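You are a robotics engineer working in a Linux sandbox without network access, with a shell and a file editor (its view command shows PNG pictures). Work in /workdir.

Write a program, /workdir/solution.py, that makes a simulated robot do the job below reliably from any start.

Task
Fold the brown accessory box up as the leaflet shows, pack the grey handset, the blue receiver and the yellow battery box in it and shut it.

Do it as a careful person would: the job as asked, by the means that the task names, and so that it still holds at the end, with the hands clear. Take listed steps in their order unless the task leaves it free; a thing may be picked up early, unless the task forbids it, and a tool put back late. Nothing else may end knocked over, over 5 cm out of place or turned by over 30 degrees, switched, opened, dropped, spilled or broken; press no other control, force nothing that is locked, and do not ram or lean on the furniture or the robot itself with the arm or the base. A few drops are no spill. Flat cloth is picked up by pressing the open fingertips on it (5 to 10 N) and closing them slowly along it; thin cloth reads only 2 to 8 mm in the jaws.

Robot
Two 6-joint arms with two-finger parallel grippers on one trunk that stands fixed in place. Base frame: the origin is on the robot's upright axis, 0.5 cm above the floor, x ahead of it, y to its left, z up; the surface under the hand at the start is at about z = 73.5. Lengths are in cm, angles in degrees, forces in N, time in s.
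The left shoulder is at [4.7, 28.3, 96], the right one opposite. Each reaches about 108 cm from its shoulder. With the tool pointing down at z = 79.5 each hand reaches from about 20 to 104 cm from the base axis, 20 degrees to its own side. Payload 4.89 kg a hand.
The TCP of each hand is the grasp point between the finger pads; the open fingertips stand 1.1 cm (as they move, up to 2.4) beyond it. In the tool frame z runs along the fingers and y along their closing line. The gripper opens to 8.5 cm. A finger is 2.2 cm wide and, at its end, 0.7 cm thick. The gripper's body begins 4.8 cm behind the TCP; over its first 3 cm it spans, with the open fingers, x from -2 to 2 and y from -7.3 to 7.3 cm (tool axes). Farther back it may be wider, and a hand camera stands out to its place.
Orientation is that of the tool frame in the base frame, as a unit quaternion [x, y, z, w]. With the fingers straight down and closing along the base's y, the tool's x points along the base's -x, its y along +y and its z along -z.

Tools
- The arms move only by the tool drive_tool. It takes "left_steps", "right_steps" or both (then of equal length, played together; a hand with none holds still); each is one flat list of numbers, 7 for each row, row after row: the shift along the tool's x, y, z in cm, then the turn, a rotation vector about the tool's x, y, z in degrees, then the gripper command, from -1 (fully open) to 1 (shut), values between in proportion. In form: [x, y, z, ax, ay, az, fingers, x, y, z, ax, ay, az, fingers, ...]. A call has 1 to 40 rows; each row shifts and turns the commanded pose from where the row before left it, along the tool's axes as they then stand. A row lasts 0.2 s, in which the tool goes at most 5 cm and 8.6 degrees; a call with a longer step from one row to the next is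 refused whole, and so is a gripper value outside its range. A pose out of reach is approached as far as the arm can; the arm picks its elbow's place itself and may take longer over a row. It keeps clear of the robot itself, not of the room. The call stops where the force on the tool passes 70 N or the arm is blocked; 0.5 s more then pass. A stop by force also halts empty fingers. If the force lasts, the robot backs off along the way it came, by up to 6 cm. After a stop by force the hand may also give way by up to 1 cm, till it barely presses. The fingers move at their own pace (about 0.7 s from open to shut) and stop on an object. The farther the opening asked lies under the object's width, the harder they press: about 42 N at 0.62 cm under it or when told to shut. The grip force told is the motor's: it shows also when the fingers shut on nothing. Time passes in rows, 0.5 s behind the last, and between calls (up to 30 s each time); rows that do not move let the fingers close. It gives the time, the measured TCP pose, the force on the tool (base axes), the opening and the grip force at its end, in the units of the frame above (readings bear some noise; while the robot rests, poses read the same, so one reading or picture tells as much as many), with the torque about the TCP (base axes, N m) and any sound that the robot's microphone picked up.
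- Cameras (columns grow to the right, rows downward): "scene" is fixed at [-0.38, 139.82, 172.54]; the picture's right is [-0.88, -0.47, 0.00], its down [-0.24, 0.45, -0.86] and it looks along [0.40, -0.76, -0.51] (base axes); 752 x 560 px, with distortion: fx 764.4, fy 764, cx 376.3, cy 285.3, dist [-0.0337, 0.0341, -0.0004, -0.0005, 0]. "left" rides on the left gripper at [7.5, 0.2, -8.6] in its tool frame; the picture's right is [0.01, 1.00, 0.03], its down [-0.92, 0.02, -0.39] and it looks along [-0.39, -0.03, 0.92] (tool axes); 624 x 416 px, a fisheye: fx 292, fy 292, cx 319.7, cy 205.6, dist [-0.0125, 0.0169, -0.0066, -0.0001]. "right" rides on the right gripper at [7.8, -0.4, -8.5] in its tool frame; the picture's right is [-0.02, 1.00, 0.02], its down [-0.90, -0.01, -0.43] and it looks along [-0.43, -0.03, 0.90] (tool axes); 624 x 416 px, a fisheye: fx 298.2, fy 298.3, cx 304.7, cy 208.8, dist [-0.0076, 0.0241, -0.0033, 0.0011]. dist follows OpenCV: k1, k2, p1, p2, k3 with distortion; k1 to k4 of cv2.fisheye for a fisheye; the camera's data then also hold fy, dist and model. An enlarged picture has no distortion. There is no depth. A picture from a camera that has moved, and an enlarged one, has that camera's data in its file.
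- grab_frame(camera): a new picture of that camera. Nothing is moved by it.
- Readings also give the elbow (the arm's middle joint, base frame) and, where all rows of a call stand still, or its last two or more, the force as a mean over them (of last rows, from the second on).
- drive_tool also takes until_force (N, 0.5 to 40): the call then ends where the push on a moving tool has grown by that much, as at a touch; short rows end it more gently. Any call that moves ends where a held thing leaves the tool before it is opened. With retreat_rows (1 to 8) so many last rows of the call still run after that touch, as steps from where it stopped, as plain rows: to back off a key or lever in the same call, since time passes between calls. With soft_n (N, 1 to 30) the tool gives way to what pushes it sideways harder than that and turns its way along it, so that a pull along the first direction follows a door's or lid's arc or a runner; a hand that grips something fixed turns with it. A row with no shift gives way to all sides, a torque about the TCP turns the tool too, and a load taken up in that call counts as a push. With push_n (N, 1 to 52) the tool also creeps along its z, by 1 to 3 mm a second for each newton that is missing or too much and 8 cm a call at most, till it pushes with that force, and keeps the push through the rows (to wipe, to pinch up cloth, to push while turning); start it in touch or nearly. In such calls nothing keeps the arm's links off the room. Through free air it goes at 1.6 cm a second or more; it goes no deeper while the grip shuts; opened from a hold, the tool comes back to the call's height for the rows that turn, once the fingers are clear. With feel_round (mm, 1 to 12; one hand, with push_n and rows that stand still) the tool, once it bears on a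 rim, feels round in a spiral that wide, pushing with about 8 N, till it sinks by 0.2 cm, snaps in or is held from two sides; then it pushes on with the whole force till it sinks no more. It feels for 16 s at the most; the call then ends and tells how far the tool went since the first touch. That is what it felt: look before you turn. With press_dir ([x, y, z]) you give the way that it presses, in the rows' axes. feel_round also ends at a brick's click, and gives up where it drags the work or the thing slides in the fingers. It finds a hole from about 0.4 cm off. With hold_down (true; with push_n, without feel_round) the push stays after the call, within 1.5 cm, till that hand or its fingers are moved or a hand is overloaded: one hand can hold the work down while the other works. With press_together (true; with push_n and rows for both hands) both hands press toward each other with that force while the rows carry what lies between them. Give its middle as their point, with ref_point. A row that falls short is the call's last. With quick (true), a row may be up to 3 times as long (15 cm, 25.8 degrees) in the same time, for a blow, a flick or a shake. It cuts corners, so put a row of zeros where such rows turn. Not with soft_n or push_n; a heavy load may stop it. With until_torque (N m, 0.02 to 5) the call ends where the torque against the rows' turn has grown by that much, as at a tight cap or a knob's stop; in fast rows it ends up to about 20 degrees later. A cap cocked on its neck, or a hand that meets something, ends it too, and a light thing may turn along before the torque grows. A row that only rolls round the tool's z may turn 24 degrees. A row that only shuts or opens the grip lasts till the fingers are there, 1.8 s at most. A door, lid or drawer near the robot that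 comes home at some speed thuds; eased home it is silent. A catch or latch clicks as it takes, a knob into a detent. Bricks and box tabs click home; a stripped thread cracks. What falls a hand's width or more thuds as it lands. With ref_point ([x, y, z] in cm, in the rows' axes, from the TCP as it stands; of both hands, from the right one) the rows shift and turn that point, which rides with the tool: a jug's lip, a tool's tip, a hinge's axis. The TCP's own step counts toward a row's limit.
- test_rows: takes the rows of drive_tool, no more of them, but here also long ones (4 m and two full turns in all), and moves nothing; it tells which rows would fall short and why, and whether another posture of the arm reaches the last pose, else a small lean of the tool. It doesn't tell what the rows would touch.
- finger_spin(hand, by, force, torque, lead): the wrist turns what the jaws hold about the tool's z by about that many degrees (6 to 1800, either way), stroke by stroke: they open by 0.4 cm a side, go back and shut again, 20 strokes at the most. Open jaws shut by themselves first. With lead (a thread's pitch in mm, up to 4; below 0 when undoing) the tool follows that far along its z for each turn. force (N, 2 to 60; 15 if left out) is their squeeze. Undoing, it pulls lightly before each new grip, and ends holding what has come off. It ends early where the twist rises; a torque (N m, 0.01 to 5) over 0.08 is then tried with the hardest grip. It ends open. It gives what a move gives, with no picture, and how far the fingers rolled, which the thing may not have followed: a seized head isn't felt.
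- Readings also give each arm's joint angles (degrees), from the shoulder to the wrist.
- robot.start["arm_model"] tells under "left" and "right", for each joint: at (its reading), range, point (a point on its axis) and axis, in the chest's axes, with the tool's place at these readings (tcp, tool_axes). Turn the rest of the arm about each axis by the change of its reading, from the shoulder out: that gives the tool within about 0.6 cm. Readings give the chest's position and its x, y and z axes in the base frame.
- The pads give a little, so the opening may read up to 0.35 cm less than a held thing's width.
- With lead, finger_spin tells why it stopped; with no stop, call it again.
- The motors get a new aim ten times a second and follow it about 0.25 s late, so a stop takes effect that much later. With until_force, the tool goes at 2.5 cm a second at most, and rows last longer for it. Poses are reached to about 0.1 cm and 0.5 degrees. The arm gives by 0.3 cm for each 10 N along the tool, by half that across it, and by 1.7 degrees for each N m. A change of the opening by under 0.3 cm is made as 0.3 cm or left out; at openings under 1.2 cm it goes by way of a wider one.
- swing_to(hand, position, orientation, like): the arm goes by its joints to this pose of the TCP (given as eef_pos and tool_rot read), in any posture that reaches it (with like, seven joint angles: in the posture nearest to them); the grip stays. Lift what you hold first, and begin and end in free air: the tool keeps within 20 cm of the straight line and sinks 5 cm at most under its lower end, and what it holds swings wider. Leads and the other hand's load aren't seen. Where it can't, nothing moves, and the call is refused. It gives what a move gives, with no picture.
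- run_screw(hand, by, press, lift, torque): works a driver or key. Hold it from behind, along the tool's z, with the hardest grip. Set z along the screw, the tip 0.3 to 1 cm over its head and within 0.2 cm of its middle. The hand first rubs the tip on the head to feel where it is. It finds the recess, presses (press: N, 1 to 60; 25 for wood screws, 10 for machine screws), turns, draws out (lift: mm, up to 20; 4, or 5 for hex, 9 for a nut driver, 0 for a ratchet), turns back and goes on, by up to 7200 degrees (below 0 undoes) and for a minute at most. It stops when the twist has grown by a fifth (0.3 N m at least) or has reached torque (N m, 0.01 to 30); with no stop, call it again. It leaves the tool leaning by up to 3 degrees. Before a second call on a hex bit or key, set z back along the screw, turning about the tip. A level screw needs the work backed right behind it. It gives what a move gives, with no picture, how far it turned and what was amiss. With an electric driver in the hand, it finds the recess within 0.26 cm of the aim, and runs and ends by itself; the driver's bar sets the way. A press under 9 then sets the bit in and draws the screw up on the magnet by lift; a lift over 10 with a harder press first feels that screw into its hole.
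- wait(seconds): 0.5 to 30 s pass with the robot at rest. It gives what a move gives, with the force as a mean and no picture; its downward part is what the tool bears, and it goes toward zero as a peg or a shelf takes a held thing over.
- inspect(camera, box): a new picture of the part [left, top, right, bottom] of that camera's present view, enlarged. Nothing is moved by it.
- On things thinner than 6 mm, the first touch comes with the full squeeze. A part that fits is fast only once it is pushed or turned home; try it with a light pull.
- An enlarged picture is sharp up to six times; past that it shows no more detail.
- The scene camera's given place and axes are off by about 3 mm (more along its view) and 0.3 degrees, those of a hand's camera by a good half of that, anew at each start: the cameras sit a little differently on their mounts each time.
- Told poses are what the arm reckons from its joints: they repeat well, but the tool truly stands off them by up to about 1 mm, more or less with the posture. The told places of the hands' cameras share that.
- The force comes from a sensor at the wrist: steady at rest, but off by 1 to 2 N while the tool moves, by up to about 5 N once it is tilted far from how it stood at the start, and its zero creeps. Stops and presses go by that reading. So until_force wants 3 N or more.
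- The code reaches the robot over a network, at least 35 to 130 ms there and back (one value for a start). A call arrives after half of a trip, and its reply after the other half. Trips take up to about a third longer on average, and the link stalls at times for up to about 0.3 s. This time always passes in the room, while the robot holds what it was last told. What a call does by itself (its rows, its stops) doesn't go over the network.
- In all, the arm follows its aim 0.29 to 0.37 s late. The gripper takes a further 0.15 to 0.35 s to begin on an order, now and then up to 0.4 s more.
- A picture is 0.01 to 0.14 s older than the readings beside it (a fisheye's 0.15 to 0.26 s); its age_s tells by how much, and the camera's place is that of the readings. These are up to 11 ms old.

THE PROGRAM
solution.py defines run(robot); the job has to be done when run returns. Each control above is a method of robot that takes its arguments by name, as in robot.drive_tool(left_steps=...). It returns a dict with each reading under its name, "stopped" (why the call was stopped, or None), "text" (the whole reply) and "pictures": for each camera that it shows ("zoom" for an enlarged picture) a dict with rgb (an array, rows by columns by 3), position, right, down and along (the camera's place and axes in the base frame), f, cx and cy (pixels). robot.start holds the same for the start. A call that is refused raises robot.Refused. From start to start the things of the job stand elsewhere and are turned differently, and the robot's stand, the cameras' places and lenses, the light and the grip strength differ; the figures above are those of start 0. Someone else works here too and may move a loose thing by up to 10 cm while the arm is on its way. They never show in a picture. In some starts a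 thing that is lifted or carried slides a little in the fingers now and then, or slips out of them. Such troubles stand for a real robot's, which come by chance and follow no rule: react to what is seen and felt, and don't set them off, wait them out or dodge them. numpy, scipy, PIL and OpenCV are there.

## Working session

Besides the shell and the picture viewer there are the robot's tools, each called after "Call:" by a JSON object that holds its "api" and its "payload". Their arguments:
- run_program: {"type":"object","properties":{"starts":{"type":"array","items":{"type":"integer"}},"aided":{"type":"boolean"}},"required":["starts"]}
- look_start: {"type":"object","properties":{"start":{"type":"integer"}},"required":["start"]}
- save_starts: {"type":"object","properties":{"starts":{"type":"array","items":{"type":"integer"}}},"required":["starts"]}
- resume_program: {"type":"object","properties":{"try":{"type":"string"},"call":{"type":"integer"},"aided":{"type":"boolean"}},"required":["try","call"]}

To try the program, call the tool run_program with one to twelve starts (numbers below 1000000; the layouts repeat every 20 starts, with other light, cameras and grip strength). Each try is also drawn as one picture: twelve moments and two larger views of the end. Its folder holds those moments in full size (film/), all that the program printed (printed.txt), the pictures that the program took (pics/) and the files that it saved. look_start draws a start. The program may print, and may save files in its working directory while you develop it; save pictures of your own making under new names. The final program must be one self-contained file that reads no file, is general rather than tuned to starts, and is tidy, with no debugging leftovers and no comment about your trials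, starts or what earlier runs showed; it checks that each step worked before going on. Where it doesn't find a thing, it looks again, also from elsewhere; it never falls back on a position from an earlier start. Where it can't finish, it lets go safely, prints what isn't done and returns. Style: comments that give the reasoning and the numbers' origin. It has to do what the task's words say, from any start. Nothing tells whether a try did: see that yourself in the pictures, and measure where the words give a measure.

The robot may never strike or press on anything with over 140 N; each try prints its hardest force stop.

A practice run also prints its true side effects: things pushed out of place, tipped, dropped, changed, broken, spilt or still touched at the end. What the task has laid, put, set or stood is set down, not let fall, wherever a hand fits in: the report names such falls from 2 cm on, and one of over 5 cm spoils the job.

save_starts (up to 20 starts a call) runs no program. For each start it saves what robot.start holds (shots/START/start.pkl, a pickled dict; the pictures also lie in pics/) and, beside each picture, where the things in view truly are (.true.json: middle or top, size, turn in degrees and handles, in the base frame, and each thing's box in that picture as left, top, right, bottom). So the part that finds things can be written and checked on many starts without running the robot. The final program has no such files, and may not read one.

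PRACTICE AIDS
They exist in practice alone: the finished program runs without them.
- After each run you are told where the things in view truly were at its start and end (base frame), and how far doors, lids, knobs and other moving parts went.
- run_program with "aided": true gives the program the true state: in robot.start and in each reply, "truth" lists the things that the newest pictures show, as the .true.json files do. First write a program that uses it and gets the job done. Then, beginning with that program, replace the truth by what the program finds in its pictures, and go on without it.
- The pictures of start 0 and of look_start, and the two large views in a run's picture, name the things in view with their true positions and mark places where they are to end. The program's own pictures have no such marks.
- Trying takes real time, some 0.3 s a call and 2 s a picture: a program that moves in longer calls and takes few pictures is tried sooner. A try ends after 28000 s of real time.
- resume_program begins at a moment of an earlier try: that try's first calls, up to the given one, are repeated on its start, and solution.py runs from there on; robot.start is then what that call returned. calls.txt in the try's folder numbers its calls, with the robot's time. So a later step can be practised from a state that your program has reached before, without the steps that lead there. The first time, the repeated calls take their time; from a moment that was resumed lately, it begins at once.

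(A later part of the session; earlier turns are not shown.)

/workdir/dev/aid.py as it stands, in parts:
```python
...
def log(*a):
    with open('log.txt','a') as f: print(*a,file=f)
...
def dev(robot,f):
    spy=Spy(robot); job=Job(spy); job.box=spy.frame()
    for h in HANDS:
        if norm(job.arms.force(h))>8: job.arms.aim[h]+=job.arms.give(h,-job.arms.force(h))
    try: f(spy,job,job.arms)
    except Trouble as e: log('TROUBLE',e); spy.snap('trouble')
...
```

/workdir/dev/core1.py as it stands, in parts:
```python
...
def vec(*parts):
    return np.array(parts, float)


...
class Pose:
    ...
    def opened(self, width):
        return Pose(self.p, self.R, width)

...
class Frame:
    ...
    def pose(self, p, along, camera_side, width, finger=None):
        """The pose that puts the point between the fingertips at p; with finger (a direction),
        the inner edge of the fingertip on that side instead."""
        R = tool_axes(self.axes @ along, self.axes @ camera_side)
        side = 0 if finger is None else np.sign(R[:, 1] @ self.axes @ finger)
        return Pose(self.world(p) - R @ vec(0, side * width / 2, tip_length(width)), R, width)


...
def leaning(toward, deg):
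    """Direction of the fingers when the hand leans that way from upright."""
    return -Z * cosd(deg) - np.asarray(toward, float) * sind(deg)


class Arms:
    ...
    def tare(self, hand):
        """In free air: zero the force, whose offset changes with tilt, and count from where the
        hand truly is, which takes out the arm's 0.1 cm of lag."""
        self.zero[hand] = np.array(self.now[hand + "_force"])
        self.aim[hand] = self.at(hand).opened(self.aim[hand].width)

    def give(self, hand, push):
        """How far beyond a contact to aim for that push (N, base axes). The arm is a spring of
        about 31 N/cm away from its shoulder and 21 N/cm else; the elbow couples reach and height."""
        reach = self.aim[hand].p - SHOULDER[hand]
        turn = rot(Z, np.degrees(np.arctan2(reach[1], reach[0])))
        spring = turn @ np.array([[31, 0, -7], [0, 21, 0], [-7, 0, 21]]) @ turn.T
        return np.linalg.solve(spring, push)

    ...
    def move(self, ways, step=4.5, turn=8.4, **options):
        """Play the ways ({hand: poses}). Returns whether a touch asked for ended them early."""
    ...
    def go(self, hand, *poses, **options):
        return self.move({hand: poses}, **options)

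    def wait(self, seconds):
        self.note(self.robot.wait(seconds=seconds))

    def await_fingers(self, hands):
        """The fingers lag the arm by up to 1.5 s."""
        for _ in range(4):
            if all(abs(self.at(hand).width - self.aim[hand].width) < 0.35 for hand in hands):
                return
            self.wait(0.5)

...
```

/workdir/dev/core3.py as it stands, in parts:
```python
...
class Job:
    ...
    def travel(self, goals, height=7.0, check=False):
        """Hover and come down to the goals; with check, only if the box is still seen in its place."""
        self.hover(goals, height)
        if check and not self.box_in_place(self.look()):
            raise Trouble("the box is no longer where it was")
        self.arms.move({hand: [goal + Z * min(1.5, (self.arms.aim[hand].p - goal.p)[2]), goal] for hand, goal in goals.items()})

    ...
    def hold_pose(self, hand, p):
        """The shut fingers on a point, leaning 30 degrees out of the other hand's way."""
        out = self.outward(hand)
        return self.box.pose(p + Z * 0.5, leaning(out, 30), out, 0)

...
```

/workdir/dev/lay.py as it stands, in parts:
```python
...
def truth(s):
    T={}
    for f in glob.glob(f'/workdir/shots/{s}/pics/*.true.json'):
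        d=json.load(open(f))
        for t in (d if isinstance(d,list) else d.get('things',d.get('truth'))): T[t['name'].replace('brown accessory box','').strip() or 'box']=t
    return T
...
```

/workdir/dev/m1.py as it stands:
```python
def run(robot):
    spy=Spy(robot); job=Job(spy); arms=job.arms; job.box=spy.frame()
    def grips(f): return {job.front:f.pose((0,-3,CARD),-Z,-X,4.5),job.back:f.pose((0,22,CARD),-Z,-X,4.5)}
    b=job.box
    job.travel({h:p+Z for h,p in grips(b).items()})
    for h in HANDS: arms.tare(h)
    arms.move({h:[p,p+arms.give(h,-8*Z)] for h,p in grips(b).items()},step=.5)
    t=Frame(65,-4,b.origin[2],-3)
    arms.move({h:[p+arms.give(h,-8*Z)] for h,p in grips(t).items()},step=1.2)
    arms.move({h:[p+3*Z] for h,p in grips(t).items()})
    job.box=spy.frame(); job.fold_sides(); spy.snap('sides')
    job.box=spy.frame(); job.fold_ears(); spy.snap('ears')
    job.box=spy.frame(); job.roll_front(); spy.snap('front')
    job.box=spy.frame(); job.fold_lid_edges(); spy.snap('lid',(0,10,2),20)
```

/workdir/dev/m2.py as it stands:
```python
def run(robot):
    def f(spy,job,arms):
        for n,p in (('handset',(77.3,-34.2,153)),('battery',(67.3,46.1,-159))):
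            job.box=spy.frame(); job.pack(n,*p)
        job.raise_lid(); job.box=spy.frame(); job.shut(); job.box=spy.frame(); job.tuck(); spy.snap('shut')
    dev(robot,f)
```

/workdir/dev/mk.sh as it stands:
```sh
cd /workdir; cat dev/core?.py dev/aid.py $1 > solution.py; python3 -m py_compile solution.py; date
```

```bash
cd /workdir && for s in 1 7 14 16 17; do echo "### $s"; grep -E 'AGAIN|goal|located|stopped in' runs/033_start$s/log.txt | sed -E 's/LS[0-9]+ RS[0-9]+ LF[0-9]+ RF[0-9]+ LB[0-9]+ RB[0-9]+ FW89/../' | cut -c1-150; done
```

```text
### 1
== 12 15s located at [65.7 -0.3] -138.0 err [-0.06  0.09  0.19] -0.4 
  goal [66.5   6.   73.97] 180 []
== 30 41s located at [66.3  5.9] -178.0 err [-0.08  0.03  0.05] -0.1 
  goal [66.22  5.93 73.97] 181.90805449778358 []
  AGAIN peel
== 67 99s located at [66.2  5.6] -178.0 err [-0.14  0.06  0.05] -0.3 LS90 RS86 LF-36 RF-19 LB-36 RB-19
== 99 163s located at [66.1  5.6] -178.0 err [0.02 0.06 0.05] -0.6 LS85 RS82 LF84 RF86 LB84 RB86
127 roll_front 201s rF[1.5 -1.4 1.2] w0.0 FW90 WT69 IW111 stopped in row 1 (left hand): the held thing left the tool; the commanded pose is now the me
== 136 213s located at [66.3  5.6] -178.0 err [-0.09 -0.04  0.05] -0.5 .. WT90 IW89
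== 165 251s located at [66.3  5.5] -178.0 err [-0.08 -0.1   0.05] -0.4 .. WT92 IW87
== 194 290s located at [66.2  5.3] -179.0 err [-0.09 -0.07  0.05] 0.4 .. WT93 IW86
== 223 326s located at [66.3  5.2] -179.0 err [-0.01  0.    0.05] 0.3 .. WT93 IW86
== 252 377s located at [66.2  5.4] -178.0 err [-0.07  0.04  0.05] -0.4 .. WT93 IW86 LW92 RW91
== 268 403s located at [66.2  5.7] -179.0 err [-0.15  0.11  0.05] 0.5 .. WT93 IW86 LW92 RW91 FL50
282 lower 427s rF[0.6 1.0 0.0] w3.99 BW0 box[66.2, 5.7, 74.0] y-179 t0 stopped in row 7 (right hand): the force on the tool changed by as much as was 
300 lower 454s rF[-0.7 1.2 0.5] w4.2  stopped in row 7 (right hand): the force on the tool changed by as much as was asked; the commanded pose now lie
  AGAIN the fingers did not get hold of the battery box
== 318 481s located at [66.2  5.7] -179.0 err [-0.12  0.13  0.1 ] 0.5 .. WT93 IW86 LW92 RW91 FL50
340 lower 512s lF[0.7 0.4 1.3] w5.21  stopped in row 7 (left hand): the force on the tool changed by as much as was asked; the commanded pose now lies
== 348 522s located at [66.2  5.7] -179.0 err [-0.13  0.1   0.1 ] 0.5 .. WT93 IW86 LW92 RW91 FL50
== 370 566s located at [66.2  5.7] -179.0 err [-0.11  0.23  0.1 ] -0.1 .. WT93 IW86 BW43 LID16 LW92 RW90 FL47
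== 397 603s located at [66.2  5.9] -179.0 err [-0.11  0.05  0.1 ] 0.3 .. WT93 IW86 BW87 LID92 LW92 RW90 FL87
### 7
== 12 12s located at [ 62.6 -20.8] 14.0 err [ 0.05  0.13 -0.2 ] 1.0 
  goal [63.   -4.   74.45] 0 ['battery box']
31 lower 42s lF[0.0 0.3 0.6] w5.18  stopped in row 6 (left hand): the force on the tool changed by as much as was asked; the commanded pose now lies o
== 47 65s located at [63.1 -4.5] 0.0 err [-0.04  0.17  0.08] 0.5 
  goal [63.06 -4.33 74.45] 0.5269510380858264 []
== 76 116s located at [62.9 -4.2] 1.0 err [0.06 0.17 0.08] 0.2 LS90 RS90 LF-34 RF-34 LB-34 RB-34
== 109 179s located at [62.9 -4.2] 1.0 err [0.03 0.17 0.08] 0.1 LS85 RS84 LF86 RF86 LB86 RB84
136 roll_front 218s lF[-1.1 1.0 0.7] w0.0 LF90 RF90 FW90 IW107 box[63.0, -4.1, 74.6] y1 t0 stopped in row 1 (right hand): the held thing left the tool
== 145 230s located at [62.8 -4. ] 1.0 err [-0.07  0.02  0.08] -0.3 LS88 RS88 LF86 RF86 LB86 RB84 FW52 WT38 IW71
161 roll_front 252s rF[0.2 1.0 0.4] w0.96 FW91 WT59 IW119 stopped in row 1 (right hand): the held thing left the tool; the commanded pose is now the m
163 hover 254s lF[0.3 -0.3 -1.8] w0.0 box[62.8, -4.0, 74.5] y1 t0 stopped in row 3 (right hand): the held thing left the tool; the commanded pose is n
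== 176 270s located at [62.8 -4. ] 0.0 err [-0.06  0.05  0.08] 0.5 .. WT90 IW89
== 204 320s located at [62.7 -4.3] 1.0 err [-0.08  0.07  0.08] -0.3 .. WT90 IW89 LW92 RW93
== 222 348s located at [62.6 -4.6] 1.0 err [-0.04  0.16  0.08] -0.3 .. WT90 IW89 LW92 RW93 FL48
236 lower 372s rF[0.5 0.2 0.8] w4.0  stopped in row 7 (right hand): the force on the tool changed by as much as was asked; the commanded pose now lies
254 lower 405s rF[-0.4 0.3 0.7] w4.19  stopped in row 7 (right hand): the force on the tool changed by as much as was asked; the commanded pose now li
272 lower 431s lF[0.0 0.4 0.2] w5.18  stopped in row 6 (left hand): the force on the tool changed by as much as was asked; the commanded pose now lies
== 280 441s located at [62.6 -4.6] 1.0 err [-0.05  0.16  0.08] -0.4 .. WT90 IW89 LW92 RW93 FL48
== 302 486s located at [62.6 -4.7] 1.0 err [0.06 0.21 0.08] -0.2 .. WT90 IW89 BW44 LID15 LW90 RW93 FL48
== 329 524s located at [62.6 -4.5] 1.0 err [-0.09  0.16  0.08] -0.5 .. WT90 IW89 BW87 LID92 LW90 RW93 FL87
### 14
== 12 13s located at [68.6 -1.7] 134.0 err [-0.03 -0.01  0.27] 0.3 
  goal [63.    8.   73.27] 180 ['handset', 'battery box']
31 lower 45s rF[-0.3 0.3 0.4] w4.0  stopped in row 7 (right hand): the force on the tool changed by as much as was asked; the commanded pose now lies 
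47 lower 70s lF[0.3 0.1 1.0] w5.19  stopped in row 7 (left hand): the force on the tool changed by as much as was asked; the commanded pose now lies o
== 63 94s located at [63.9  7.8] 178.0 err [ 0.04 -0.07  0.15] 0.3 
  goal [63.94  7.73 73.27] 178.2617350078963 ['receiver']
75 lower 116s rF[0.1 -0.3 0.6] w4.21  stopped in row 8 (right hand): the force on the tool changed by as much as was asked; the commanded pose now lie
  AGAIN peel
== 117 183s located at [63.8  7.5] 178.0 err [-0.03 -0.1   0.15] 0.0 LS90 RS87 LF-36 RF-20 LB-36 RB-20
== 149 248s located at [63.7  7.5] 178.0 err [-0.   -0.08  0.15] -0.1 LS90 RS82 LF86 RF87 LB89 RB85
stopped in row 1 (left hand): the held thing left the tool; the commanded pose is now the measured one
== 184 300s located at [63.7  7.5] 178.0 err [ 0.02 -0.28  0.15] 0.2 .. WT82 IW97
== 213 340s located at [63.7  7.2] 178.0 err [ 0.06 -0.13  0.15] 0.2 .. WT92 IW87
== 242 394s located at [63.6  7.4] 178.0 err [ 0.04 -0.11  0.15] 0.4 .. WT92 IW87 LW90 RW90
== 260 423s located at [63.5  7.7] 178.0 err [0.03 0.01 0.15] 0.4 .. WT92 IW87 LW90 RW90 FL47
274 lower 448s rF[0.3 0.3 1.0] w4.0  stopped in row 8 (right hand): the force on the tool changed by as much as was asked; the commanded pose now lies
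292 lower 477s rF[-0.1 -0.4 -0.1] w4.21  stopped in row 7 (right hand): the force on the tool changed by as much as was asked; the commanded pose now 
310 lower 506s lF[-0.3 0.1 1.3] w5.19  stopped in row 7 (left hand): the force on the tool changed by as much as was asked; the commanded pose now lie
== 318 515s located at [63.5  7.7] 178.0 err [0.04 0.02 0.15] 0.3 .. WT92 IW87 LW90 RW90 FL47
== 340 562s located at [63.4  7.7] 179.0 err [0.02 0.03 0.15] -0.1 .. WT92 IW87 BW44 LID16 LW90 RW90 FL47
357 tuck 584s rF[0.6 -3.1 2.3] w8.61 BW85 LID77 FL93 stopped in row 1 (right hand): the held thing left the tool; the commanded pose is now the measur
== 376 617s located at [63.4  7.6] 179.0 err [-0.05  0.13  0.15] 0.0 .. WT92 IW87 BW74 LID51 LW90 RW90 FL44
== 403 666s located at [63.4  7.8] 179.0 err [ 0.07 -0.35  0.15] 0.2 .. WT92 IW87 BW87 LID92 LW90 RW90 FL87
### 16
== 12 13s located at [71.5 -0.8] 5.0 err [ 0.05 -0.21  0.25] -0.4 
  goal [66.5  -4.   74.17] -2 []
== 31 38s located at [67.4 -3.7] -1.0 err [ 0.12 -0.17  0.05] -0.4 
  goal [67.52 -3.87 74.17] -1.3693691160050425 []
== 60 90s located at [67.3 -3.5] -1.0 err [ 0.06 -0.09  0.05] -0.3 LS90 RS88 LF-35 RF-25 LB-35 RB-25
== 92 154s located at [67.3 -3.4] -1.0 err [-0.04 -0.22  0.05] -0.5 LS85 RS82 LF85 RF85 LB87 RB87
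113 roll_front 185s rF[-1.2 0.8 2.7] w1.8 LS90 RS90 LF90 RF90 FW91 WT16 IW138 box[67.4, -3.2, 74.3] y-1 t0 stopped in row 2 (right hand): the held thi
121 roll_front 197s lF[0.0 0.5 1.2] w0.0 RS88 FW90 WT73 IW108 box[67.2, -3.7, 74.3] y-2 t0 stopped in row 1 (right hand): the held thing left the tool
stopped in row 1 (right hand): the held thing left the tool; the commanded pose is now the measured one
125 roll_front 203s lF[0.3 0.8 0.5] w0.0 rF[0.1 -0.8 1.6] w1.08 FW89 WT81 box[67.7, -3.9, 74.3] y-4 t0 stopped in row 2 (right hand): the held thing l
== 133 215s located at [67.5 -3.6] -2.0 err [ 0.12 -0.16  0.05] -0.2 .. WT88 IW91
== 161 266s located at [67.4 -3.8] -2.0 err [ 0.12 -0.15  0.05] -0.4 .. WT88 IW91 LW94 RW89
== 178 295s located at [67.3 -4.1] -2.0 err [ 0.18 -0.21  0.05] -0.2 .. WT88 IW91 LW94 RW89 FL49
192 lower 322s rF[-0.1 0.2 0.7] w4.03  stopped in row 7 (right hand): the force on the tool changed by as much as was asked; the commanded pose now li
214 lower 356s rF[-0.6 0.0 0.5] w4.19  stopped in row 5 (right hand): the force on the tool changed by as much as was asked; the commanded pose now li
232 lower 384s lF[0.5 -0.9 -0.5] w5.21  stopped in row 7 (left hand): the force on the tool changed by as much as was asked; the commanded pose now li
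== 240 394s located at [67.3 -4.1] -2.0 err [ 0.17 -0.19  0.05] -0.2 .. WT88 IW91 LW94 RW89 FL49
== 262 439s located at [67.3 -4.2] -2.0 err [ 0.11 -0.15  0.05] -0.2 .. WT88 IW91 BW44 LID16 LW90 RW89 FL49
== 289 479s located at [67.3 -4.4] -2.0 err [ 0.17 -0.17  0.05] 0.1 .. WT88 IW91 BW87 LID92 LW90 RW89 FL87
### 17
== 12 14s located at [ 64.6 -20.8] -3.0 err [0.18 0.02 0.1 ] -0.5 
  goal [63.   -4.   73.35] 0 ['battery box']
31 lower 44s rF[0.4 0.4 -0.1] w5.2  stopped in row 6 (right hand): the force on the tool changed by as much as was asked; the commanded pose now lies 
== 47 68s located at [63.1 -4.5] 1.0 err [0.13 0.03 0.08] -0.4 
  goal [63.23 -4.47 73.35] 0.6053515372341962 []
== 75 119s located at [63.1 -4.2] 2.0 err [ 0.13 -0.04  0.08] -0.5 LS91 RS90 LF-36 RF-36 LB-36 RB-36
== 109 186s located at [63.  -4.2] 2.0 err [ 0.12 -0.01  0.08] -0.5 LS86 RS84 LF86 RF87 LB86 RB88
stopped in row 1 (right hand): the held thing left the tool; the commanded pose is now the measured one
== 146 239s located at [63.1 -4.2] 1.0 err [ 0.16 -0.03  0.08] 0.4 .. WT92 IW87
== 175 292s located at [63.  -4.5] 1.0 err [0.17 0.   0.08] 0.3 .. WT92 IW87 LW94 RW92
== 191 318s located at [62.9 -4.7] 1.0 err [ 0.15 -0.01  0.08] 0.5 .. WT92 IW87 LW94 RW92 FL51
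205 lower 344s rF[0.1 0.2 1.4] w4.0  stopped in row 6 (right hand): the force on the tool changed by as much as was asked; the commanded pose now lies
218 carry 365s rF[0.6 0.9 -0.5] w3.96  stopped in row 2 (right hand): the held thing left the tool; the commanded pose is now the measured one
  AGAIN the receiver slipped out of the fingers
== 225 374s located at [62.9 -4.7] 1.0 err [ 0.15 -0.02  0.08] 0.5 .. WT92 IW87 LW94 RW92 FL51
247 lower 407s rF[0.1 0.7 1.0] w4.2  stopped in row 6 (right hand): the force on the tool changed by as much as was asked; the commanded pose now lies
265 lower 434s rF[0.1 0.9 1.2] w5.2  stopped in row 7 (right hand): the force on the tool changed by as much as was asked; the commanded pose now lies
== 273 444s located at [62.9 -4.7] 1.0 err [ 0.15 -0.01  0.08] 0.5 .. WT92 IW87 LW94 RW92 FL51
== 295 490s located at [63.1 -4.7] 2.0 err [0.14 0.01 0.08] 0.5 .. WT92 IW87 BW43 LID15 LW90 RW92 FL51
== 322 529s located at [63.1 -4.7] 2.0 err [ 0.11 -0.06  0.08] 0.1 .. WT92 IW87 BW87 LID92 LW90 RW92 FL87
```

```bash
cd /workdir && cat > dev/rng.sh <<'E'
awk -v a=$2 -v b=$3 '/^[0-9]/{n=$1} n>=a&&n<=b' /workdir/runs/$1/log.txt | sed -E 's/: the held thing left.*/ LEFT/; s/: the force on the tool changed.*/ TOUCH/' | cut -c1-190
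E
sh dev/rng.sh 033_start7 117 174; echo; sh dev/rng.sh 033_start16 106 131
```

```text
117 peel 190s rF[2.1 -15.6 1.1] w8.58 box[62.9, -4.0, 74.5] y1 t0
118 peel 191s rF[2.0 -20.3 0.2] w8.58 box[62.9, -3.9, 74.5] y1 t0
119 peel 194s rF[-0.1 -6.0 13.4] w8.58 WT6 IW76
   down [-0.03 -0.01 -0.13] slip [-0.    0.18  0.  ] F [-0.1 -5.8 12.8]
120 roll_front 197s rF[0.5 1.3 0.7] w0.0 FW0 WT1 IW35
121 roll_front 198s rF[0.8 1.2 0.8] w0.0 
122 roll_front 200s rF[1.3 -1.0 1.5] w4.45 FW56 WT10 IW64
123 roll_front 201s rF[-0.3 -0.4 3.0] w4.48 LF87 FW71 IW62
124 roll_front 202s rF[0.2 -2.3 4.5] w4.51 LF88 RF88 FW80 WT9 IW63
125 roll_front 203s rF[2.1 -0.3 3.7] w4.48 LF89 RF89 FW86 WT11 IW73
126 roll_front 204s rF[1.6 0.6 4.3] w4.48 LF90 RF90 FW90 WT12 IW88
127 roll_front 205s rF[0.2 0.5 3.4] w3.65 IW111
128 roll_front 206s rF[-1.0 2.7 5.1] w2.59 RS85 IW128
129 roll_front 208s rF[-0.6 7.3 3.3] w1.89 LS86 RS86 FW91 WT29 IW126
130 roll_front 210s rF[-0.9 6.6 5.4] w1.31 LS87 RS87 WT45 IW124
131 wait 211s lF[-1.3 0.1 36.7] w0.0 rF[-0.6 4.6 3.4] w1.15 WT51 IW123
132 hover 213s lF[0.2 -0.2 -1.3] w0.0 WT55 IW121 box[62.9, -4.0, 74.5] y1 t0
133 travel 214s lF[-0.1 -0.9 -0.9] w0.0 
134 roll_front 215s lF[-1.6 1.4 12.7] w0.0 WT57 IW120
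135 roll_front 217s lF[-1.7 1.4 19.3] w0.0 LS88 RS88 LF89 RF89 FW89 WT70 IW97
136 roll_front 218s lF[-1.1 1.0 0.7] w0.0 LF90 RF90 FW90 IW107 box[63.0, -4.1, 74.6] y1 t0 stopped in row 1 (right hand) LEFT
137 roll_front 219s lF[1.3 2.4 27.9] w0.0 rF[2.3 -1.0 0.4] w1.09 IW108 box[63.0, -4.1, 74.5] y1 t0
138 roll_front 220s lF[1.9 3.4 36.1] w0.0 
139 roll_front 221s lF[0.4 4.2 41.3] w0.0 
140 roll_front 222s lF[-0.3 -0.7 -1.9] w0.0 WT68 IW111 BW0 box[63.0, -4.0, 74.6] y1 t0
141 roll_front 224s rF[0.5 0.1 0.0] w3.04 LF87 RF87 FW54 WT38 IW73 box[62.8, -4.0, 74.5] y1 t0
142 hover 229s lF[0.0 -0.2 0.0] w8.48 rF[-0.2 -0.3 -0.1] w8.51 LF86 FW52 IW71
143 wait 230s lF[-0.2 -0.2 0.1] w8.48 rF[-0.1 -0.4 0.0] w8.51 
  box match 0.74 1 0.8 [90, 90, 90] [55, 90, 85]
== 145 230s located at [62.8 -4. ] 1.0 err [-0.07  0.02  0.08] -0.3 LS88 RS88 LF86 RF86 LB86 RB84 FW52 WT38 IW71
146 hover 234s lF[0.1 -0.6 -1.7] w0.0 rF[1.1 1.4 1.3] w0.0 
147 wait 235s lF[0.5 -0.4 -1.2] w0.0 rF[1.0 1.6 1.2] w0.0 
  confirm [ 0.12 -0.42  0.  ] -0.53 0.67
150 travel 237s lF[-0.2 -1.2 -0.9] w0.0 rF[0.8 0.9 1.3] w0.0 
151 press 238s lF[-0.8 -6.0 32.4] w0.0 RF86
152 roll_front 239s rF[0.9 1.2 1.1] w0.0 
153 roll_front 241s rF[0.4 0.6 0.9] w4.42 
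154 roll_front 242s rF[0.9 -1.1 1.7] w4.42 LF87 RF87 FW68
155 roll_front 243s rF[0.5 -2.4 2.4] w4.45 LF89 RF89 FW82
156 roll_front 244s rF[1.0 -2.0 0.6] w4.45 
157 roll_front 245s rF[0.3 -2.9 1.7] w4.45 LF88 RF88 FW79
158 roll_front 247s rF[0.6 -2.3 0.5] w3.46 LF89 RF89 FW84 WT44 IW83
159 roll_front 248s rF[1.7 -0.6 1.3] w2.5 FW86 WT50 IW95 box[62.8, -3.9, 74.5] y1 t0
160 roll_front 250s rF[-1.6 -1.5 2.3] w1.44 LF90 RF90 FW89 WT52 IW114
161 roll_front 252s rF[0.2 1.0 0.4] w0.96 FW91 WT59 IW119 stopped in row 1 (right hand) LEFT
162 roll_front 253s lF[-3.3 -3.5 34.8] w0.0 rF[0.2 2.3 3.0] w0.93 WT60
163 hover 254s lF[0.3 -0.3 -1.8] w0.0 box[62.8, -4.0, 74.5] y1 t0 stopped in row 3 (right hand) LEFT
164 hover 255s lF[0.2 -0.5 -1.3] w0.0 rF[-0.5 1.3 3.2] w0.96 
165 travel 256s lF[0.3 -0.1 -0.8] w0.0 
166 roll_front 258s lF[-3.0 1.4 11.6] w0.0 FW90 WT67 IW113
167 roll_front 259s lF[-0.9 0.9 16.5] w0.0 LS89 RS89 WT80 IW101
168 roll_front 260s lF[-0.2 2.3 25.0] w0.0 IW100 heard: click, click
169 roll_front 261s lF[0.2 3.0 32.4] w0.0 WT85 IW96
170 roll_front 261s lF[-0.1 4.5 38.0] w0.0 WT92 IW89
171 roll_front 262s lF[0.4 -0.9 -1.7] w0.0 FW89 box[62.8, -4.0, 74.5] y0 t0
172 roll_front 264s rF[0.2 0.1 0.0] w3.04 WT90
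173 hover 269s lF[0.0 -0.4 0.1] w8.51 rF[0.1 -0.2 -0.2] w8.51 
174 wait 270s lF[0.0 -0.1 0.1] w8.51 rF[0.1 -0.2 0.1] w8.51 
  box match 0.87 1 0.87 [90, 90, 90] [90, 90, 90]
== 176 270s located at [62.8 -4. ] 0.0 err [-0.06  0.05  0.08] 0.5 LS89 RS89 LF90 RF90 LB86 RB84 FW89 WT90 IW89
-- done the front wall

106 roll_front 176s rF[0.7 -2.8 -0.9] w4.43 FW46 WT13 IW66 box[67.3, -2.9, 74.3] y-1 t0
107 roll_front 177s rF[1.2 -2.3 -0.5] w4.43 FW60 IW67
108 roll_front 178s rF[-1.1 -2.9 1.8] w4.53 LF86 FW69 WT12 IW70
109 roll_front 180s rF[0.2 -1.4 1.6] w4.5 LF87 RF86 FW73 WT14 IW82
110 roll_front 180s rF[1.1 -1.2 2.2] w4.5 LF88 RF87 FW77 IW97
111 roll_front 182s rF[0.6 3.2 6.1] w3.75 LS87 RS87 RF88 FW80 WT13 IW111
112 roll_front 183s rF[0.9 12.6 6.5] w2.73 LS89 RS89 LF89 RF89 FW85 WT9 IW126 box[67.3, -3.0, 74.3] y-1 t0
113 roll_front 185s rF[-1.2 0.8 2.7] w1.8 LS90 RS90 LF90 RF90 FW91 WT16 IW138 box[67.4, -3.2, 74.3] y-1 t0 stopped in row 2 (right hand) LEFT
114 roll_front 186s lF[1.9 0.8 35.0] w0.0 rF[7.3 13.2 3.1] w1.71 WT17 box[67.4, -3.3, 74.3] y-1 t0
115 roll_front 188s rF[6.0 16.6 6.8] w1.49 WT30 IW133 box[67.3, -3.3, 74.3] y-1 t0
116 wait 189s lF[-0.3 0.2 35.9] w0.0 rF[6.2 12.9 4.6] w1.33 LS91 RS91 WT39 IW130
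117 wait 190s lF[-0.6 -0.2 35.9] w0.0 rF[7.7 12.6 2.1] w1.21 WT45 IW127
118 hover 192s lF[0.6 -0.7 -1.2] w0.0 WT49 IW125 LID0 box[67.2, -3.7, 74.3] y-1 t0
119 travel 193s lF[0.4 -0.8 -1.0] w0.0 WT50 IW124
120 roll_front 194s lF[-2.6 0.0 12.5] w0.0 WT53 IW123
121 roll_front 197s lF[0.0 0.5 1.2] w0.0 RS88 FW90 WT73 IW108 box[67.2, -3.7, 74.3] y-2 t0 stopped in row 1 (right hand) LEFT
122 roll_front 198s lF[-0.2 3.8 14.6] w0.0 rF[-2.3 -3.7 -0.1] w0.99 FW91 WT58 IW120 BW-1 box[67.6, -3.9, 74.4] y-3 t1
123 roll_front 199s lF[2.5 3.0 22.3] w0.0 FW90 WT67 IW113 box[67.6, -3.9, 74.3] y-3 t0
124 roll_front 202s lF[-0.2 2.3 1.9] w0.0 RS89 WT83 IW98 BW0 heard: click, click
stopped in row 1 (right hand) LEFT
125 roll_front 203s lF[0.3 0.8 0.5] w0.0 rF[0.1 -0.8 1.6] w1.08 FW89 WT81 box[67.7, -3.9, 74.3] y-4 t0 stopped in row 2 (right hand) LEFT
126 roll_front 205s lF[4.4 3.1 26.1] w0.0 rF[-0.2 -2.6 0.3] w1.05 FW90 WT84 IW97
127 roll_front 206s lF[3.0 4.1 32.0] w0.0 WT89 IW92
128 roll_front 207s lF[0.2 -0.9 -1.0] w0.0 FW89 WT90 IW91 BW0 box[67.5, -3.6, 74.3] y-2 t0
129 roll_front 210s rF[-0.3 0.5 -0.8] w3.04 WT88
130 hover 214s lF[-0.2 0.3 -0.4] w8.53 rF[-0.9 0.3 -0.3] w8.53 
131 wait 215s lF[0.0 -0.3 -0.6] w8.53 rF[-0.6 0.1 -0.1] w8.53 
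  box match 0.94 0 0.94 [90, 90, 90] [90, 90, 90]
== 133 215s located at [67.5 -3.6] -2.0 err [ 0.12 -0.16  0.05] -0.2 LS91 RS89 LF90 RF90 LB87 RB86 FW89 WT88 IW91
-- done the front wall
```

```bash
cd /workdir && sh dev/rng.sh 033_start14 341 403; sh dev/rng.sh 033_start1 34 58
```

```text
341 hover 566s lF[1.4 2.9 1.7] w0.0 rF[0.7 -2.7 -0.8] w8.53 
342 wait 567s lF[1.2 2.6 1.3] w0.0 rF[0.7 -2.7 -0.7] w8.53 
  confirm [0.04 0.12 0.  ] -0.02 1.0
344 tuck 568s lF[1.4 3.4 0.5] w0.0 rF[0.8 -2.4 0.2] w8.53 BW46
345 tuck 570s rF[0.8 -3.9 0.0] w8.53 LB90 RB90 BW91 LID25
346 tuck 572s rF[0.8 -4.4 0.2] w8.53 LID43
347 tuck 573s rF[1.4 -3.7 0.6] w8.53 LID58
348 tuck 574s rF[0.7 -3.1 1.0] w8.53 LID68
349 tuck 575s lF[1.1 3.3 0.8] w0.0 LS89
350 tuck 576s lF[2.0 8.4 0.7] w0.0 LB89 RB89 BW88 LID69 FL66
351 tuck 577s lF[1.2 6.8 1.3] w0.0 FL77
352 tuck 578s lF[1.3 7.0 0.9] w0.0 FL88
353 tuck 579s lF[2.3 7.2 0.5] w0.0 FL98
354 tuck 581s lF[2.9 7.5 1.1] w0.0 rF[0.0 -5.6 9.7] w8.64 BW89 FL99
355 tuck 582s lF[3.1 7.4 0.6] w0.0 rF[-4.0 -5.6 10.7] w8.64 LID70
356 tuck 583s lF[2.3 6.3 0.9] w0.0 rF[-0.9 -4.2 12.2] w8.67 BW88 LID73 FL98
357 tuck 584s rF[0.6 -3.1 2.3] w8.61 BW85 LID77 FL93 stopped in row 1 (right hand) LEFT
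358 tuck 586s lF[3.4 10.4 0.3] w0.0 rF[-3.4 -1.7 21.3] w8.55 FL92
359 tuck 586s lF[1.2 3.0 0.6] w0.0 LB90 RB90 BW91 LID79 FL53
360 tuck 587s rF[3.1 -2.3 7.8] w8.61 LID83
361 tuck 588s rF[2.6 -1.3 8.5] w8.61 LID85 FL43
362 wait 594s lF[1.4 2.8 1.0] w0.0 rF[2.4 -1.4 8.2] w8.61 FL42
363 tuck 597s rF[0.1 -1.1 -0.1] w8.53 LB88 BW74 LID62 FL44 box[63.4, 7.6, 73.3] y179 t0
364 hover 601s lF[-0.1 0.3 0.1] w8.47 rF[0.5 -1.6 -0.7] w8.53 LID51
365 travel 602s lF[-0.3 -0.4 0.1] w8.47 rF[0.9 -1.4 -0.6] w8.53 
366 wait 603s lF[-0.4 0.2 0.3] w8.47 rF[0.7 -1.7 -0.5] w8.53 
369 hover 612s lF[-0.1 -0.1 -0.3] w8.47 rF[0.2 -0.2 -0.1] w8.53 RB86
370 wait 614s lF[0.0 0.1 -0.1] w8.47 rF[0.0 -0.1 0.0] w8.53 
373 hover 616s lF[-0.7 0.0 0.0] w8.47 rF[-0.5 0.5 0.2] w8.53 
374 wait 617s lF[-0.7 0.1 0.2] w8.47 rF[-0.4 0.0 0.3] w8.53 
  box match 0.5 90 0.92 [80, 96] [46, 58]
== 376 617s located at [63.4  7.6] 179.0 err [-0.05  0.13  0.15] 0.0 LS89 RS90 LF90 RF90 LB88 RB86 FW89 WT92 IW87 BW74 LID51 LW90 RW90 FL44
377 hover 631s lF[1.4 3.3 1.0] w0.0 rF[1.1 -2.2 -0.3] w8.53 
378 wait 632s lF[1.3 3.0 1.0] w0.0 rF[1.1 -2.3 -0.4] w8.53 
  confirm [0.1 0.1 0. ] -0.04 1.0
380 tuck 634s lF[1.1 4.1 1.0] w0.0 rF[1.1 -2.4 -0.4] w8.53 BW52
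381 tuck 635s rF[0.9 -2.4 -0.5] w8.53 RB88 BW66 LID60 box[63.4, 7.5, 73.3] y179 t0
382 tuck 637s rF[1.1 -4.7 1.2] w8.61 LB90 RB90 BW91 LID55 box[63.4, 7.6, 73.3] y179 t0
383 tuck 638s rF[0.8 -3.8 -0.8] w8.53 BW90 LID61
384 tuck 639s rF[1.7 -2.7 0.1] w8.53 LID70
385 tuck 641s lF[1.6 3.1 0.4] w0.0 
386 tuck 642s lF[3.1 9.4 0.9] w0.0 LB89 RB89 BW86 LID71 FL72 box[63.4, 7.7, 73.3] y179 t0
387 tuck 643s lF[2.8 7.2 0.8] w0.0 BW87 FL84
388 tuck 644s lF[2.6 7.0 0.7] w0.0 FL96
389 tuck 644s lF[2.7 6.5 0.5] w0.0 FL106
390 tuck 646s lF[2.6 6.1 0.7] w0.0 rF[-0.5 -5.5 10.3] w8.61 BW88 LID70 FL108
391 tuck 646s lF[1.4 6.0 0.9] w0.0 rF[-0.2 -5.0 6.4] w8.61 LID76
392 tuck 648s lF[-0.1 6.0 1.4] w0.0 rF[0.3 -4.6 4.7] w8.61 LID79 FL106
393 tuck 648s rF[-0.8 -6.1 5.2] w8.61 BW87 LID82 box[63.5, 7.7, 73.3] y179 t0
394 tuck 650s lF[1.4 2.6 0.6] w0.0 BW86 LID85 FL90 box[63.5, 7.8, 73.3] y179 t0
395 tuck 650s rF[-0.9 -2.2 2.2] w8.55 LID89 FL89 box[63.4, 7.9, 73.3] y179 t0
396 tuck 651s rF[0.0 -1.4 1.9] w8.53 BW87 LID91 FL88
397 wait 657s lF[1.7 2.3 0.7] w0.0 rF[0.0 -1.5 1.4] w8.53 
398 tuck 660s rF[0.1 -0.8 0.0] w8.53 LID92 FL87 box[63.4, 7.8, 73.3] y179 t0
399 hover 664s lF[-0.5 0.1 -0.3] w8.47 rF[1.0 -1.6 -1.1] w8.53 
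400 travel 665s lF[-0.4 0.5 0.2] w8.47 rF[1.0 -1.6 -0.9] w8.53 
401 wait 666s lF[-0.3 0.4 -0.1] w8.47 rF[1.0 -1.7 -0.9] w8.53 
  box match 0.85 1 0.85 [93, 92] [94, 90]
== 403 666s located at [63.4  7.8] 179.0 err [ 0.07 -0.35  0.15] 0.2 LS89 RS90 LF90 RF90 LB89 RB89 FW89 WT92 IW87 BW87 LID92 LW90 RW90 FL87
-- done shutting the box
35 travel 46s lF[-0.1 -0.2 0.0] w8.5 rF[1.3 1.1 -0.6] w0.0 
36 press 48s rF[1.2 5.6 40.4] w0.0 box[66.3, 5.9, 74.0] y-178 t0
37 press 49s lF[0.6 1.2 3.3] w8.5 
38 peel 51s lF[-10.7 -1.0 2.6] w8.57 
39 peel 52s lF[-14.9 -0.8 0.3] w8.57 box[66.5, 5.8, 74.0] y-179 t0
40 peel 52s lF[-16.4 -1.0 -0.1] w8.57 
41 peel 53s lF[-16.9 0.3 0.1] w8.57 box[66.7, 5.7, 74.0] y-180 t0
42 peel 56s lF[-9.5 1.5 12.4] w8.57 RS70
   down [-0.02  0.02 -0.13] slip [0.58 0.02 0.  ] F [-9.5  1.5 12.5]
43 crease 57s lF[0.0 0.5 0.2] w8.5 RS32
44 crease 60s lF[-9.5 -0.9 19.4] w8.57 RS142 RF-14 RB-14
45 wait 65s lF[-5.5 -0.6 13.4] w8.57 rF[6.3 2.3 38.4] w0.0 RS151 RF-46 RB-46
46 crease 68s lF[0.4 0.3 -0.5] w8.5 RS87 RF-19 RB-19
47 hover 70s lF[-0.2 0.6 0.0] w8.5 
48 travel 70s lF[0.2 0.2 -0.4] w8.5 
49 press 72s lF[0.2 0.1 1.9] w8.5 
50 peel 73s lF[4.5 1.4 7.2] w8.57 RS86 box[66.5, 5.7, 74.0] y-179 t0
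51 peel 74s lF[5.2 1.5 8.9] w8.57 
52 peel 75s lF[5.7 1.1 8.8] w8.57 
53 peel 76s lF[5.6 1.9 9.7] w8.57 
54 peel 77s lF[6.7 2.9 11.2] w8.57 
  AGAIN peel
55 hover 78s lF[0.3 0.3 -0.6] w8.5 
56 travel 79s lF[-0.2 0.3 0.0] w8.5 
57 press 80s lF[0.4 0.9 2.5] w8.5 
58 peel 82s lF[18.0 3.7 0.7] w8.57 box[66.4, 5.7, 74.0] y-179 t0
```

```bash
cd /workdir && cat > dev/fw.py <<'E'
import json,glob,sys
import numpy as np
for run in sorted(glob.glob('/workdir/runs/'+sys.argv[1])):
    rows=[l.split() for l in open(run+'/log.txt') if l[0].isdigit() and ' roll_front ' in l]
    if not rows: continue
    a=next(int(r[0]) for r in rows if r[3][0]!=rows[0][3][0] and not any(w.startswith(rows[0][3][:2]) for w in r)); h,o=('right','left') if rows[0][3][0]=='r' else ('left','right'); print(run[-11:]); t0=0
    for l in open(run+'/truth.jsonl'):
        d=json.loads(l); r=d['r']
        if a-3<=d['n']<=a+int(sys.argv[2]) and 't' in r:
            T={t['name'][20:]:t.get('now') for t in r['truth']}; F,W,I=[T.get(k,np.nan) for k in('front wall','wall top','inner wall')]; s=lambda a:np.sin(np.radians(a))
            off=4.1*s(F-90)+.68*s(F-90+W)+4.18*s(F-90+W+I)-.68
            print('  ',d['n'],f"dt{r['t']-t0:.1f} w{r[h+'_gripper_width']} g{r[h+'_grasp_force']} Fz{r[o+'_force'][2]} {F} {W} {I} off{off:.2f}",r.get('heard') or '',(r['stopped'] or '')[:22])
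        t0=r.get('t',t0)
E
python3 dev/fw.py '033_start*[178]' 6
```

```text
/033_start1
   122 dt1.1 w1.15 g13.1 Fz34.1 90.7 47.4 125.1 off0.37  
   123 dt1.9 w1.08 g9.5 Fz-0.5 90.6 52.2 122.8 off0.23  
   124 dt1.0 w1.05 g8.6 Fz-0.6 90.6 53.9 122.0 off0.17  
   125 dt1.5 w1.05 g6.7 Fz13.9 90.6 55.6 121.0 off0.13  
   126 dt1.5 w1.75 g0.0 Fz19.1 88.8 68.4 100.7 off0.74  
   127 dt1.0 w0.91 g4.5 Fz1.2 90.0 68.9 111.1 off-0.05  stopped in row 1 (left
   128 dt1.3 w0.94 g5.4 Fz26.7 89.5 81.0 99.5 off-0.05 click, click 
   129 dt0.9 w0.94 g4.9 Fz32.8 89.5 89.3 91.4 off-0.05  
   130 dt0.8 w0.94 g5.4 Fz39.1 89.5 91.1 89.6 off-0.05  
   131 dt1.1 w0.94 g4.5 Fz-1.2 89.4 91.5 89.2 off-0.05  
033_start17
   132 dt1.6 w1.24 g12.7 Fz36.8 90.6 47.2 124.3 off0.44  
   133 dt2.0 w1.08 g8.4 Fz1.1 90.6 53.2 121.8 off0.23  
   134 dt1.2 w1.08 g8.2 Fz1.3 90.6 54.3 121.3 off0.20  
   135 dt2.4 w1.08 g4.2 Fz16.8 90.5 57.0 119.3 off0.16  
   136 dt1.0 w1.0 g3.3 Fz22.2 90.0 72.7 106.3 off0.04  
   137 dt1.1 w0.96 g2.2 Fz3.2 89.5 81.2 98.9 off-0.02 click, click stopped in row 1 (righ
   138 dt1.3 w0.96 g1.2 Fz28.9 89.6 83.9 96.7 off-0.05  
   139 dt1.0 w0.96 g1.2 Fz35.6 90.1 91.3 89.4 off-0.05  
   140 dt1.0 w0.96 g1.5 Fz42.3 90.2 94.2 86.5 off-0.05  
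   141 dt1.3 w0.96 g1.8 Fz1.1 89.4 93.9 86.5 off-0.03  
/033_start7
   131 dt1.0 w1.15 g9.3 Fz36.7 90.6 51.3 122.5 off0.31  
   132 dt1.9 w1.09 g6.8 Fz-1.3 90.6 54.6 121.2 off0.18  
   133 dt1.1 w1.02 g6.3 Fz-0.9 90.6 55.3 120.9 off0.16  
   134 dt1.5 w0.99 g5.9 Fz12.7 90.6 56.7 120.3 off0.11  
   135 dt1.7 w1.92 g1.1 Fz19.3 88.5 69.7 97.4 off0.88  
   136 dt1.0 w1.09 g4.3 Fz0.7 89.7 69.9 107.2 off0.17  stopped in row 1 (righ
   137 dt1.3 w1.09 g5.9 Fz27.9 89.7 69.9 107.8 off0.13  
   138 dt0.9 w1.09 g5.0 Fz36.1 89.7 70.0 107.8 off0.12  
   139 dt0.9 w1.09 g5.3 Fz41.3 89.7 70.0 107.7 off0.13  
   140 dt1.3 w0.96 g2.4 Fz-1.9 90.0 68.4 111.2 off-0.02  
/033_start8
   149 dt1.9 w1.2 g9.0 Fz37.9 90.6 45.4 125.5 off0.47  
   150 dt2.1 w1.2 g7.6 Fz-0.1 90.6 49.7 123.3 off0.35  
   151 dt1.2 w1.15 g7.9 Fz0.6 90.6 50.2 123.0 off0.34  
   152 dt1.6 w1.15 g7.0 Fz13.6 90.6 51.7 122.4 off0.29  
   153 dt1.0 w0.96 g3.1 Fz21.4 90.4 62.2 116.8 off-0.00  
   154 dt1.1 w0.96 g2.9 Fz26.9 89.9 81.9 98.7 off-0.05 click, click 
   155 dt1.0 w0.96 g2.5 Fz34.7 90.2 89.6 91.0 off-0.04  
   156 dt1.0 w0.96 g2.8 Fz41.0 90.4 93.9 86.8 off-0.05  
   157 dt1.4 w0.96 g2.7 Fz-0.2 89.4 93.9 86.7 off-0.04  
   158 dt2.9 w3.05 g0.0 Fz-0.4 89.3 92.0 87.0 off0.07  
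```

```bash
cd /workdir && python3 - <<'E'
import json,glob
import numpy as np
for run in sorted(glob.glob('/workdir/runs/03*')):
    F={'left':[],'right':[]}
    for l in open(run+'/truth.jsonl'):
        d=json.loads(l); r=d['r']
        for h in F:
            if r.get(h+'_gripper_width',9)<0.4: F[h].append((r[h+'_gripper_width'],r[h+'_grasp_force']))
    print(run[-11:],*[(np.median([f for w,f in F[h] if w<.1] or [0]),np.median([f for w,f in F[h] if w>.2] or [0])) for h in F])
E
grep -n "0\.9\|0\.6\|0\.5" dev/m1.py dev/m2.py | head -20; cat runs/033_start9/calls.txt | sed -n 25,29p | cut -c1-300
```

```text
031_start10 (np.float64(14.3), np.float64(19.1)) (np.float64(14.4), np.float64(0.0))
031_start20 (np.float64(0.0), np.float64(0.0)) (np.float64(0.0), np.float64(0.0))
/031_start9 (np.float64(0.0), np.float64(0.0)) (np.float64(0.0), np.float64(0.0))
032_start16 (np.float64(25.1), np.float64(0.0)) (np.float64(25.1), np.float64(0.0))
032_start23 (np.float64(32.1), np.float64(36.8)) (np.float64(32.2), np.float64(0.0))
/032_start6 (np.float64(34.0), np.float64(38.6)) (np.float64(33.9), np.float64(0.0))
/032_start9 (np.float64(16.2), np.float64(0.0)) (np.float64(17.1), np.float64(0.0))
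/033_start1 (np.float64(26.1), np.float64(0.0)) (np.float64(26.1), np.float64(30.6))
033_start11 (np.float64(0.0), np.float64(0.0)) (np.float64(31.200000000000003), np.float64(0.0))
033_start14 (np.float64(25.2), np.float64(0.0)) (np.float64(25.0), np.float64(29.4))
033_start16 (np.float64(25.1), np.float64(29.7)) (np.float64(24.9), np.float64(0.0))
033_start17 (np.float64(22.5), np.float64(26.8)) (np.float64(22.1), np.float64(0.0))
/033_start7 (np.float64(24.1), np.float64(28.7)) (np.float64(24.3), np.float64(0.0))
/033_start8 (np.float64(15.4), np.float64(0.0)) (np.float64(18.5), np.float64(0.0))
/033_start9 (np.float64(16.9), np.float64(0.0)) (np.float64(0.0), np.float64(0.0))
25 31.5 s drive_tool
26 33.3 s drive_tool
27 39.2 s drive_tool
28 40.1 s drive_tool
29 41.6 s drive_tool
```

```bash
cd /workdir && cat > dev/m5.py <<'E'
def run(robot):
    def f(spy,job,arms):
        job.z=job.box.origin[2]; hand=job.front; arms.aim[job.back].width=0
        def lead(y, z, lean, width=4.4):
            return job.box.pose((-4.5, y, z), leaning(-Y, lean), -X, width, finger=Y)
        arms.go(hand,lead(-7.53,1.5,0,0.6)); arms.await_fingers([hand])
        top = job.hold_pose(job.back, vec(6, -7.7, 4.0))
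        job.travel({job.back: top + Z * 1.5})
        arms.tare(job.back)
        for force in (10, 20, 30, 40, 48):
            arms.move({job.back:[top + arms.give(job.back, -force * Z)],hand:[lead(-7.53,1.5-force/60,0,0.6)]}, step=0.6)
        arms.go(job.back, top + Z * 3)
        arms.go(hand, arms.aim[hand].opened(3), arms.aim[hand].opened(3) + Z * 5); arms.wait(2)
    dev(robot,f)
E
sh dev/mk.sh dev/m5.py
```

```text
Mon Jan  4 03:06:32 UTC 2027
```

Call:
{"api": "resume_program", "payload": {"try": "033_start7", "call": 129, "aided": true}}

```text
start 7: the program ran to its end; ended at 228 s after 14 calls; force stops 0; side effects: none; picture: runs/034_start7/film.png
truly, at the start (base frame, cm): brown accessory box middle [62.6, -20.8, 74.5], turned 14.0 degrees; grey handset middle [57.7, -43.0, 75.3], turned -86.0 degrees; brown accessory box inside top [62.5, -20.7, 74.7], turned 14.0 degrees; blue receiver middle [87.2, -25.8, 75.6], turned -148.0 degrees; yellow battery box middle [64.5, 13.3, 75.2], turned 109.0 degrees; brown accessory box lid flap middle [55.3, 7.4, 74.5], turned to 0.0 degrees (shut 90.0, open 0.0); brown accessory box lid middle [57.6, -1.5, 74.5], turned to 0.0 degrees (shut 90.0, open 0.0); brown accessory box left front ear middle [54.8, -33.6, 74.5], turned to -0.0 degrees (shut 90.0, open 0.0); brown accessory box right lid wing middle [67.0, 1.2, 74.5], turned to 0.0 degrees (shut 90.0, open 0.0); brown accessory box left lid wing middle [48.1, -3.7, 74.5], turned to 0.0 degrees (shut 90.0, open 0.0); brown accessory box left side middle [52.2, -23.5, 74.5], turned to 0.0 degrees (shut 90.0, open 0.0); brown accessory box back wall middle [60.0, -10.9, 74.5], turned to -0.0 degrees (shut 90.0, open 0.0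); brown accessory box front wall middle [65.1, -30.7, 74.5], turned to -0.0 degrees (shut 90.0, open 0.0); brown accessory box wall top middle [65.7, -33.0, 74.5], turned to 0.0 degrees (shut 90.0, open 0.0); brown accessory box inner wall middle [66.3, -35.3, 74.5], turned to 0.0 degrees (shut 90.0, open 0.0); brown accessory box right back ear middle [70.4, -8.3, 74.5], turned to 0.0 degrees (shut 90.0, open 0.0)
truly, at the end (base frame, cm): brown accessory box middle [62.8, -3.9, 74.5], turned 1.0 degrees; grey handset middle [57.7, -43.0, 75.3], turned -86.0 degrees; brown accessory box inside top [62.8, -3.8, 74.7], turned 1.0 degrees; blue receiver middle [87.2, -25.8, 75.6], turned -148.0 degrees; yellow battery box middle [64.7, 36.5, 75.2], turned 180.0 degrees; brown accessory box wall top middle [62.9, -11.8, 78.6], turned to 92.8 degrees (shut 90.0, open 0.0); brown accessory box left front ear middle [56.8, -11.9, 76.6], turned to 89.5 degrees (shut 90.0, open 0.0); brown accessory box front wall middle [62.9, -12.1, 76.6], turned to 89.3 degrees (shut 90.0, open 0.0); brown accessory box inner wall middle [62.9, -11.4, 76.6], turned to 86.2 degrees (shut 90.0, open 0.0); brown accessory box right front ear middle [69.0, -11.7, 76.6], turned to 89.5 degrees (shut 90.0, open 0.0); brown accessory box right side middle [71.4, -3.8, 76.6], turned to 89.7 degrees (shut 90.0, open 0.0); brown accessory box left side middle [54.1, -4.0, 76.6], turned to 89.7 degrees (shut 90.0, open 0.0); brown accessory box right back ear middle [69.0, 4.2, 76.6], turned to 84.1 degrees (shut 90.0, open 0.0); brown accessory box left back ear middle [56.3, 4.0, 76.6], turned to 85.9 degrees (shut 90.0, open 0.0); brown accessory box back wall middle [62.7, 6.3, 74.5], turned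 to -0.1 degrees (shut 90.0, open 0.0); box leaflet middle [92.6, 2.6, 87.7], turned -93.0 degrees
truly, parts that move: brown accessory box lid flap turns from 90 (shut) to 0 (open) degrees: 0 at the start, 0 to 0 on the way, 0 at the end; brown accessory box lid turns from 90 (shut) to 0 (open) degrees: 0 at the start, -0.1 to 0 on the way, -0 at the end; brown accessory box left front ear turns from 90 (shut) to 0 (open) degrees: -0 at the start, -68.2 to 150.4 on the way, 89.5 at the end; brown accessory box right lid wing turns from 90 (shut) to 0 (open) degrees: 0 at the start, 0 to 0 on the way, 0 at the end; brown accessory box left lid wing turns from 90 (shut) to 0 (open) degrees: 0 at the start, 0 to 0 on the way, 0 at the end; brown accessory box left side turns from 90 (shut) to 0 (open) degrees: 0 at the start, 0 to 157.4 on the way, 89.7 at the end; brown accessory box back wall turns from 90 (shut) to 0 (open) degrees: -0 at the start, -0.1 to 0.1 on the way, -0.1 at the end; brown accessory box front wall turns from 90 (shut) to 0 (open) degrees: -0 at the start, -0.1 to 90.7 on the way, 89.3 at the end
```

```bash
cd /workdir; cut -c1-200 $(ls -d runs/*|tail -1)/log.txt
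```

```text
0 start 208s LS86 RS86 LF90 RF90 LB86 RB84 FW91 WT29 IW126 box[62.9, -3.9, 74.5] y1 t0
1 f 210s rF[3.0 4.3 5.2] w1.31 LS87 RS87 WT45 IW124
2 wait 211s lF[-1.6 0.6 37.1] w0.0 rF[3.8 1.3 3.8] w1.09 WT53 IW123
3 wait 212s lF[-1.8 0.3 37.2] w0.0 rF[4.4 1.0 1.1] w0.96 WT56 IW122
4 wait 213s lF[-1.6 0.3 37.1] w0.0 rF[4.4 0.5 1.2] w0.93 WT58 IW121
5 hover 215s lF[-0.6 -0.2 -1.5] w0.0 WT59 IW120 box[62.8, -3.9, 74.5] y1 t0
6 travel 216s lF[0.3 -0.6 -1.0] w0.0 WT60
7 f 217s lF[1.6 0.3 13.0] w0.0 rF[0.0 -0.5 7.3] w0.93 LS88 RS88 IW119
8 f 218s lF[0.6 0.9 21.6] w0.0 rF[0.3 -0.8 8.2] w0.93 FW90 WT63 IW116
9 f 219s lF[0.6 1.4 26.0] w0.0 rF[0.2 -0.5 8.7] w0.96 LS89 RS89 WT82 IW99 heard: click, click
10 f 220s lF[1.6 2.7 32.4] w0.0 rF[0.4 -0.4 9.4] w0.96 WT90 IW91
11 f 221s lF[1.3 3.7 38.3] w0.0 rF[-0.5 -1.1 12.2] w0.96 LS90 RS90 WT95 IW86
12 f 222s lF[-0.2 -1.0 -1.7] w0.0 
13 f 225s rF[0.7 0.1 -0.4] w2.94 FW89 WT93
14 wait 228s lF[-0.1 -0.4 -2.0] w0.0 rF[0.5 0.1 -0.3] w2.94 
```

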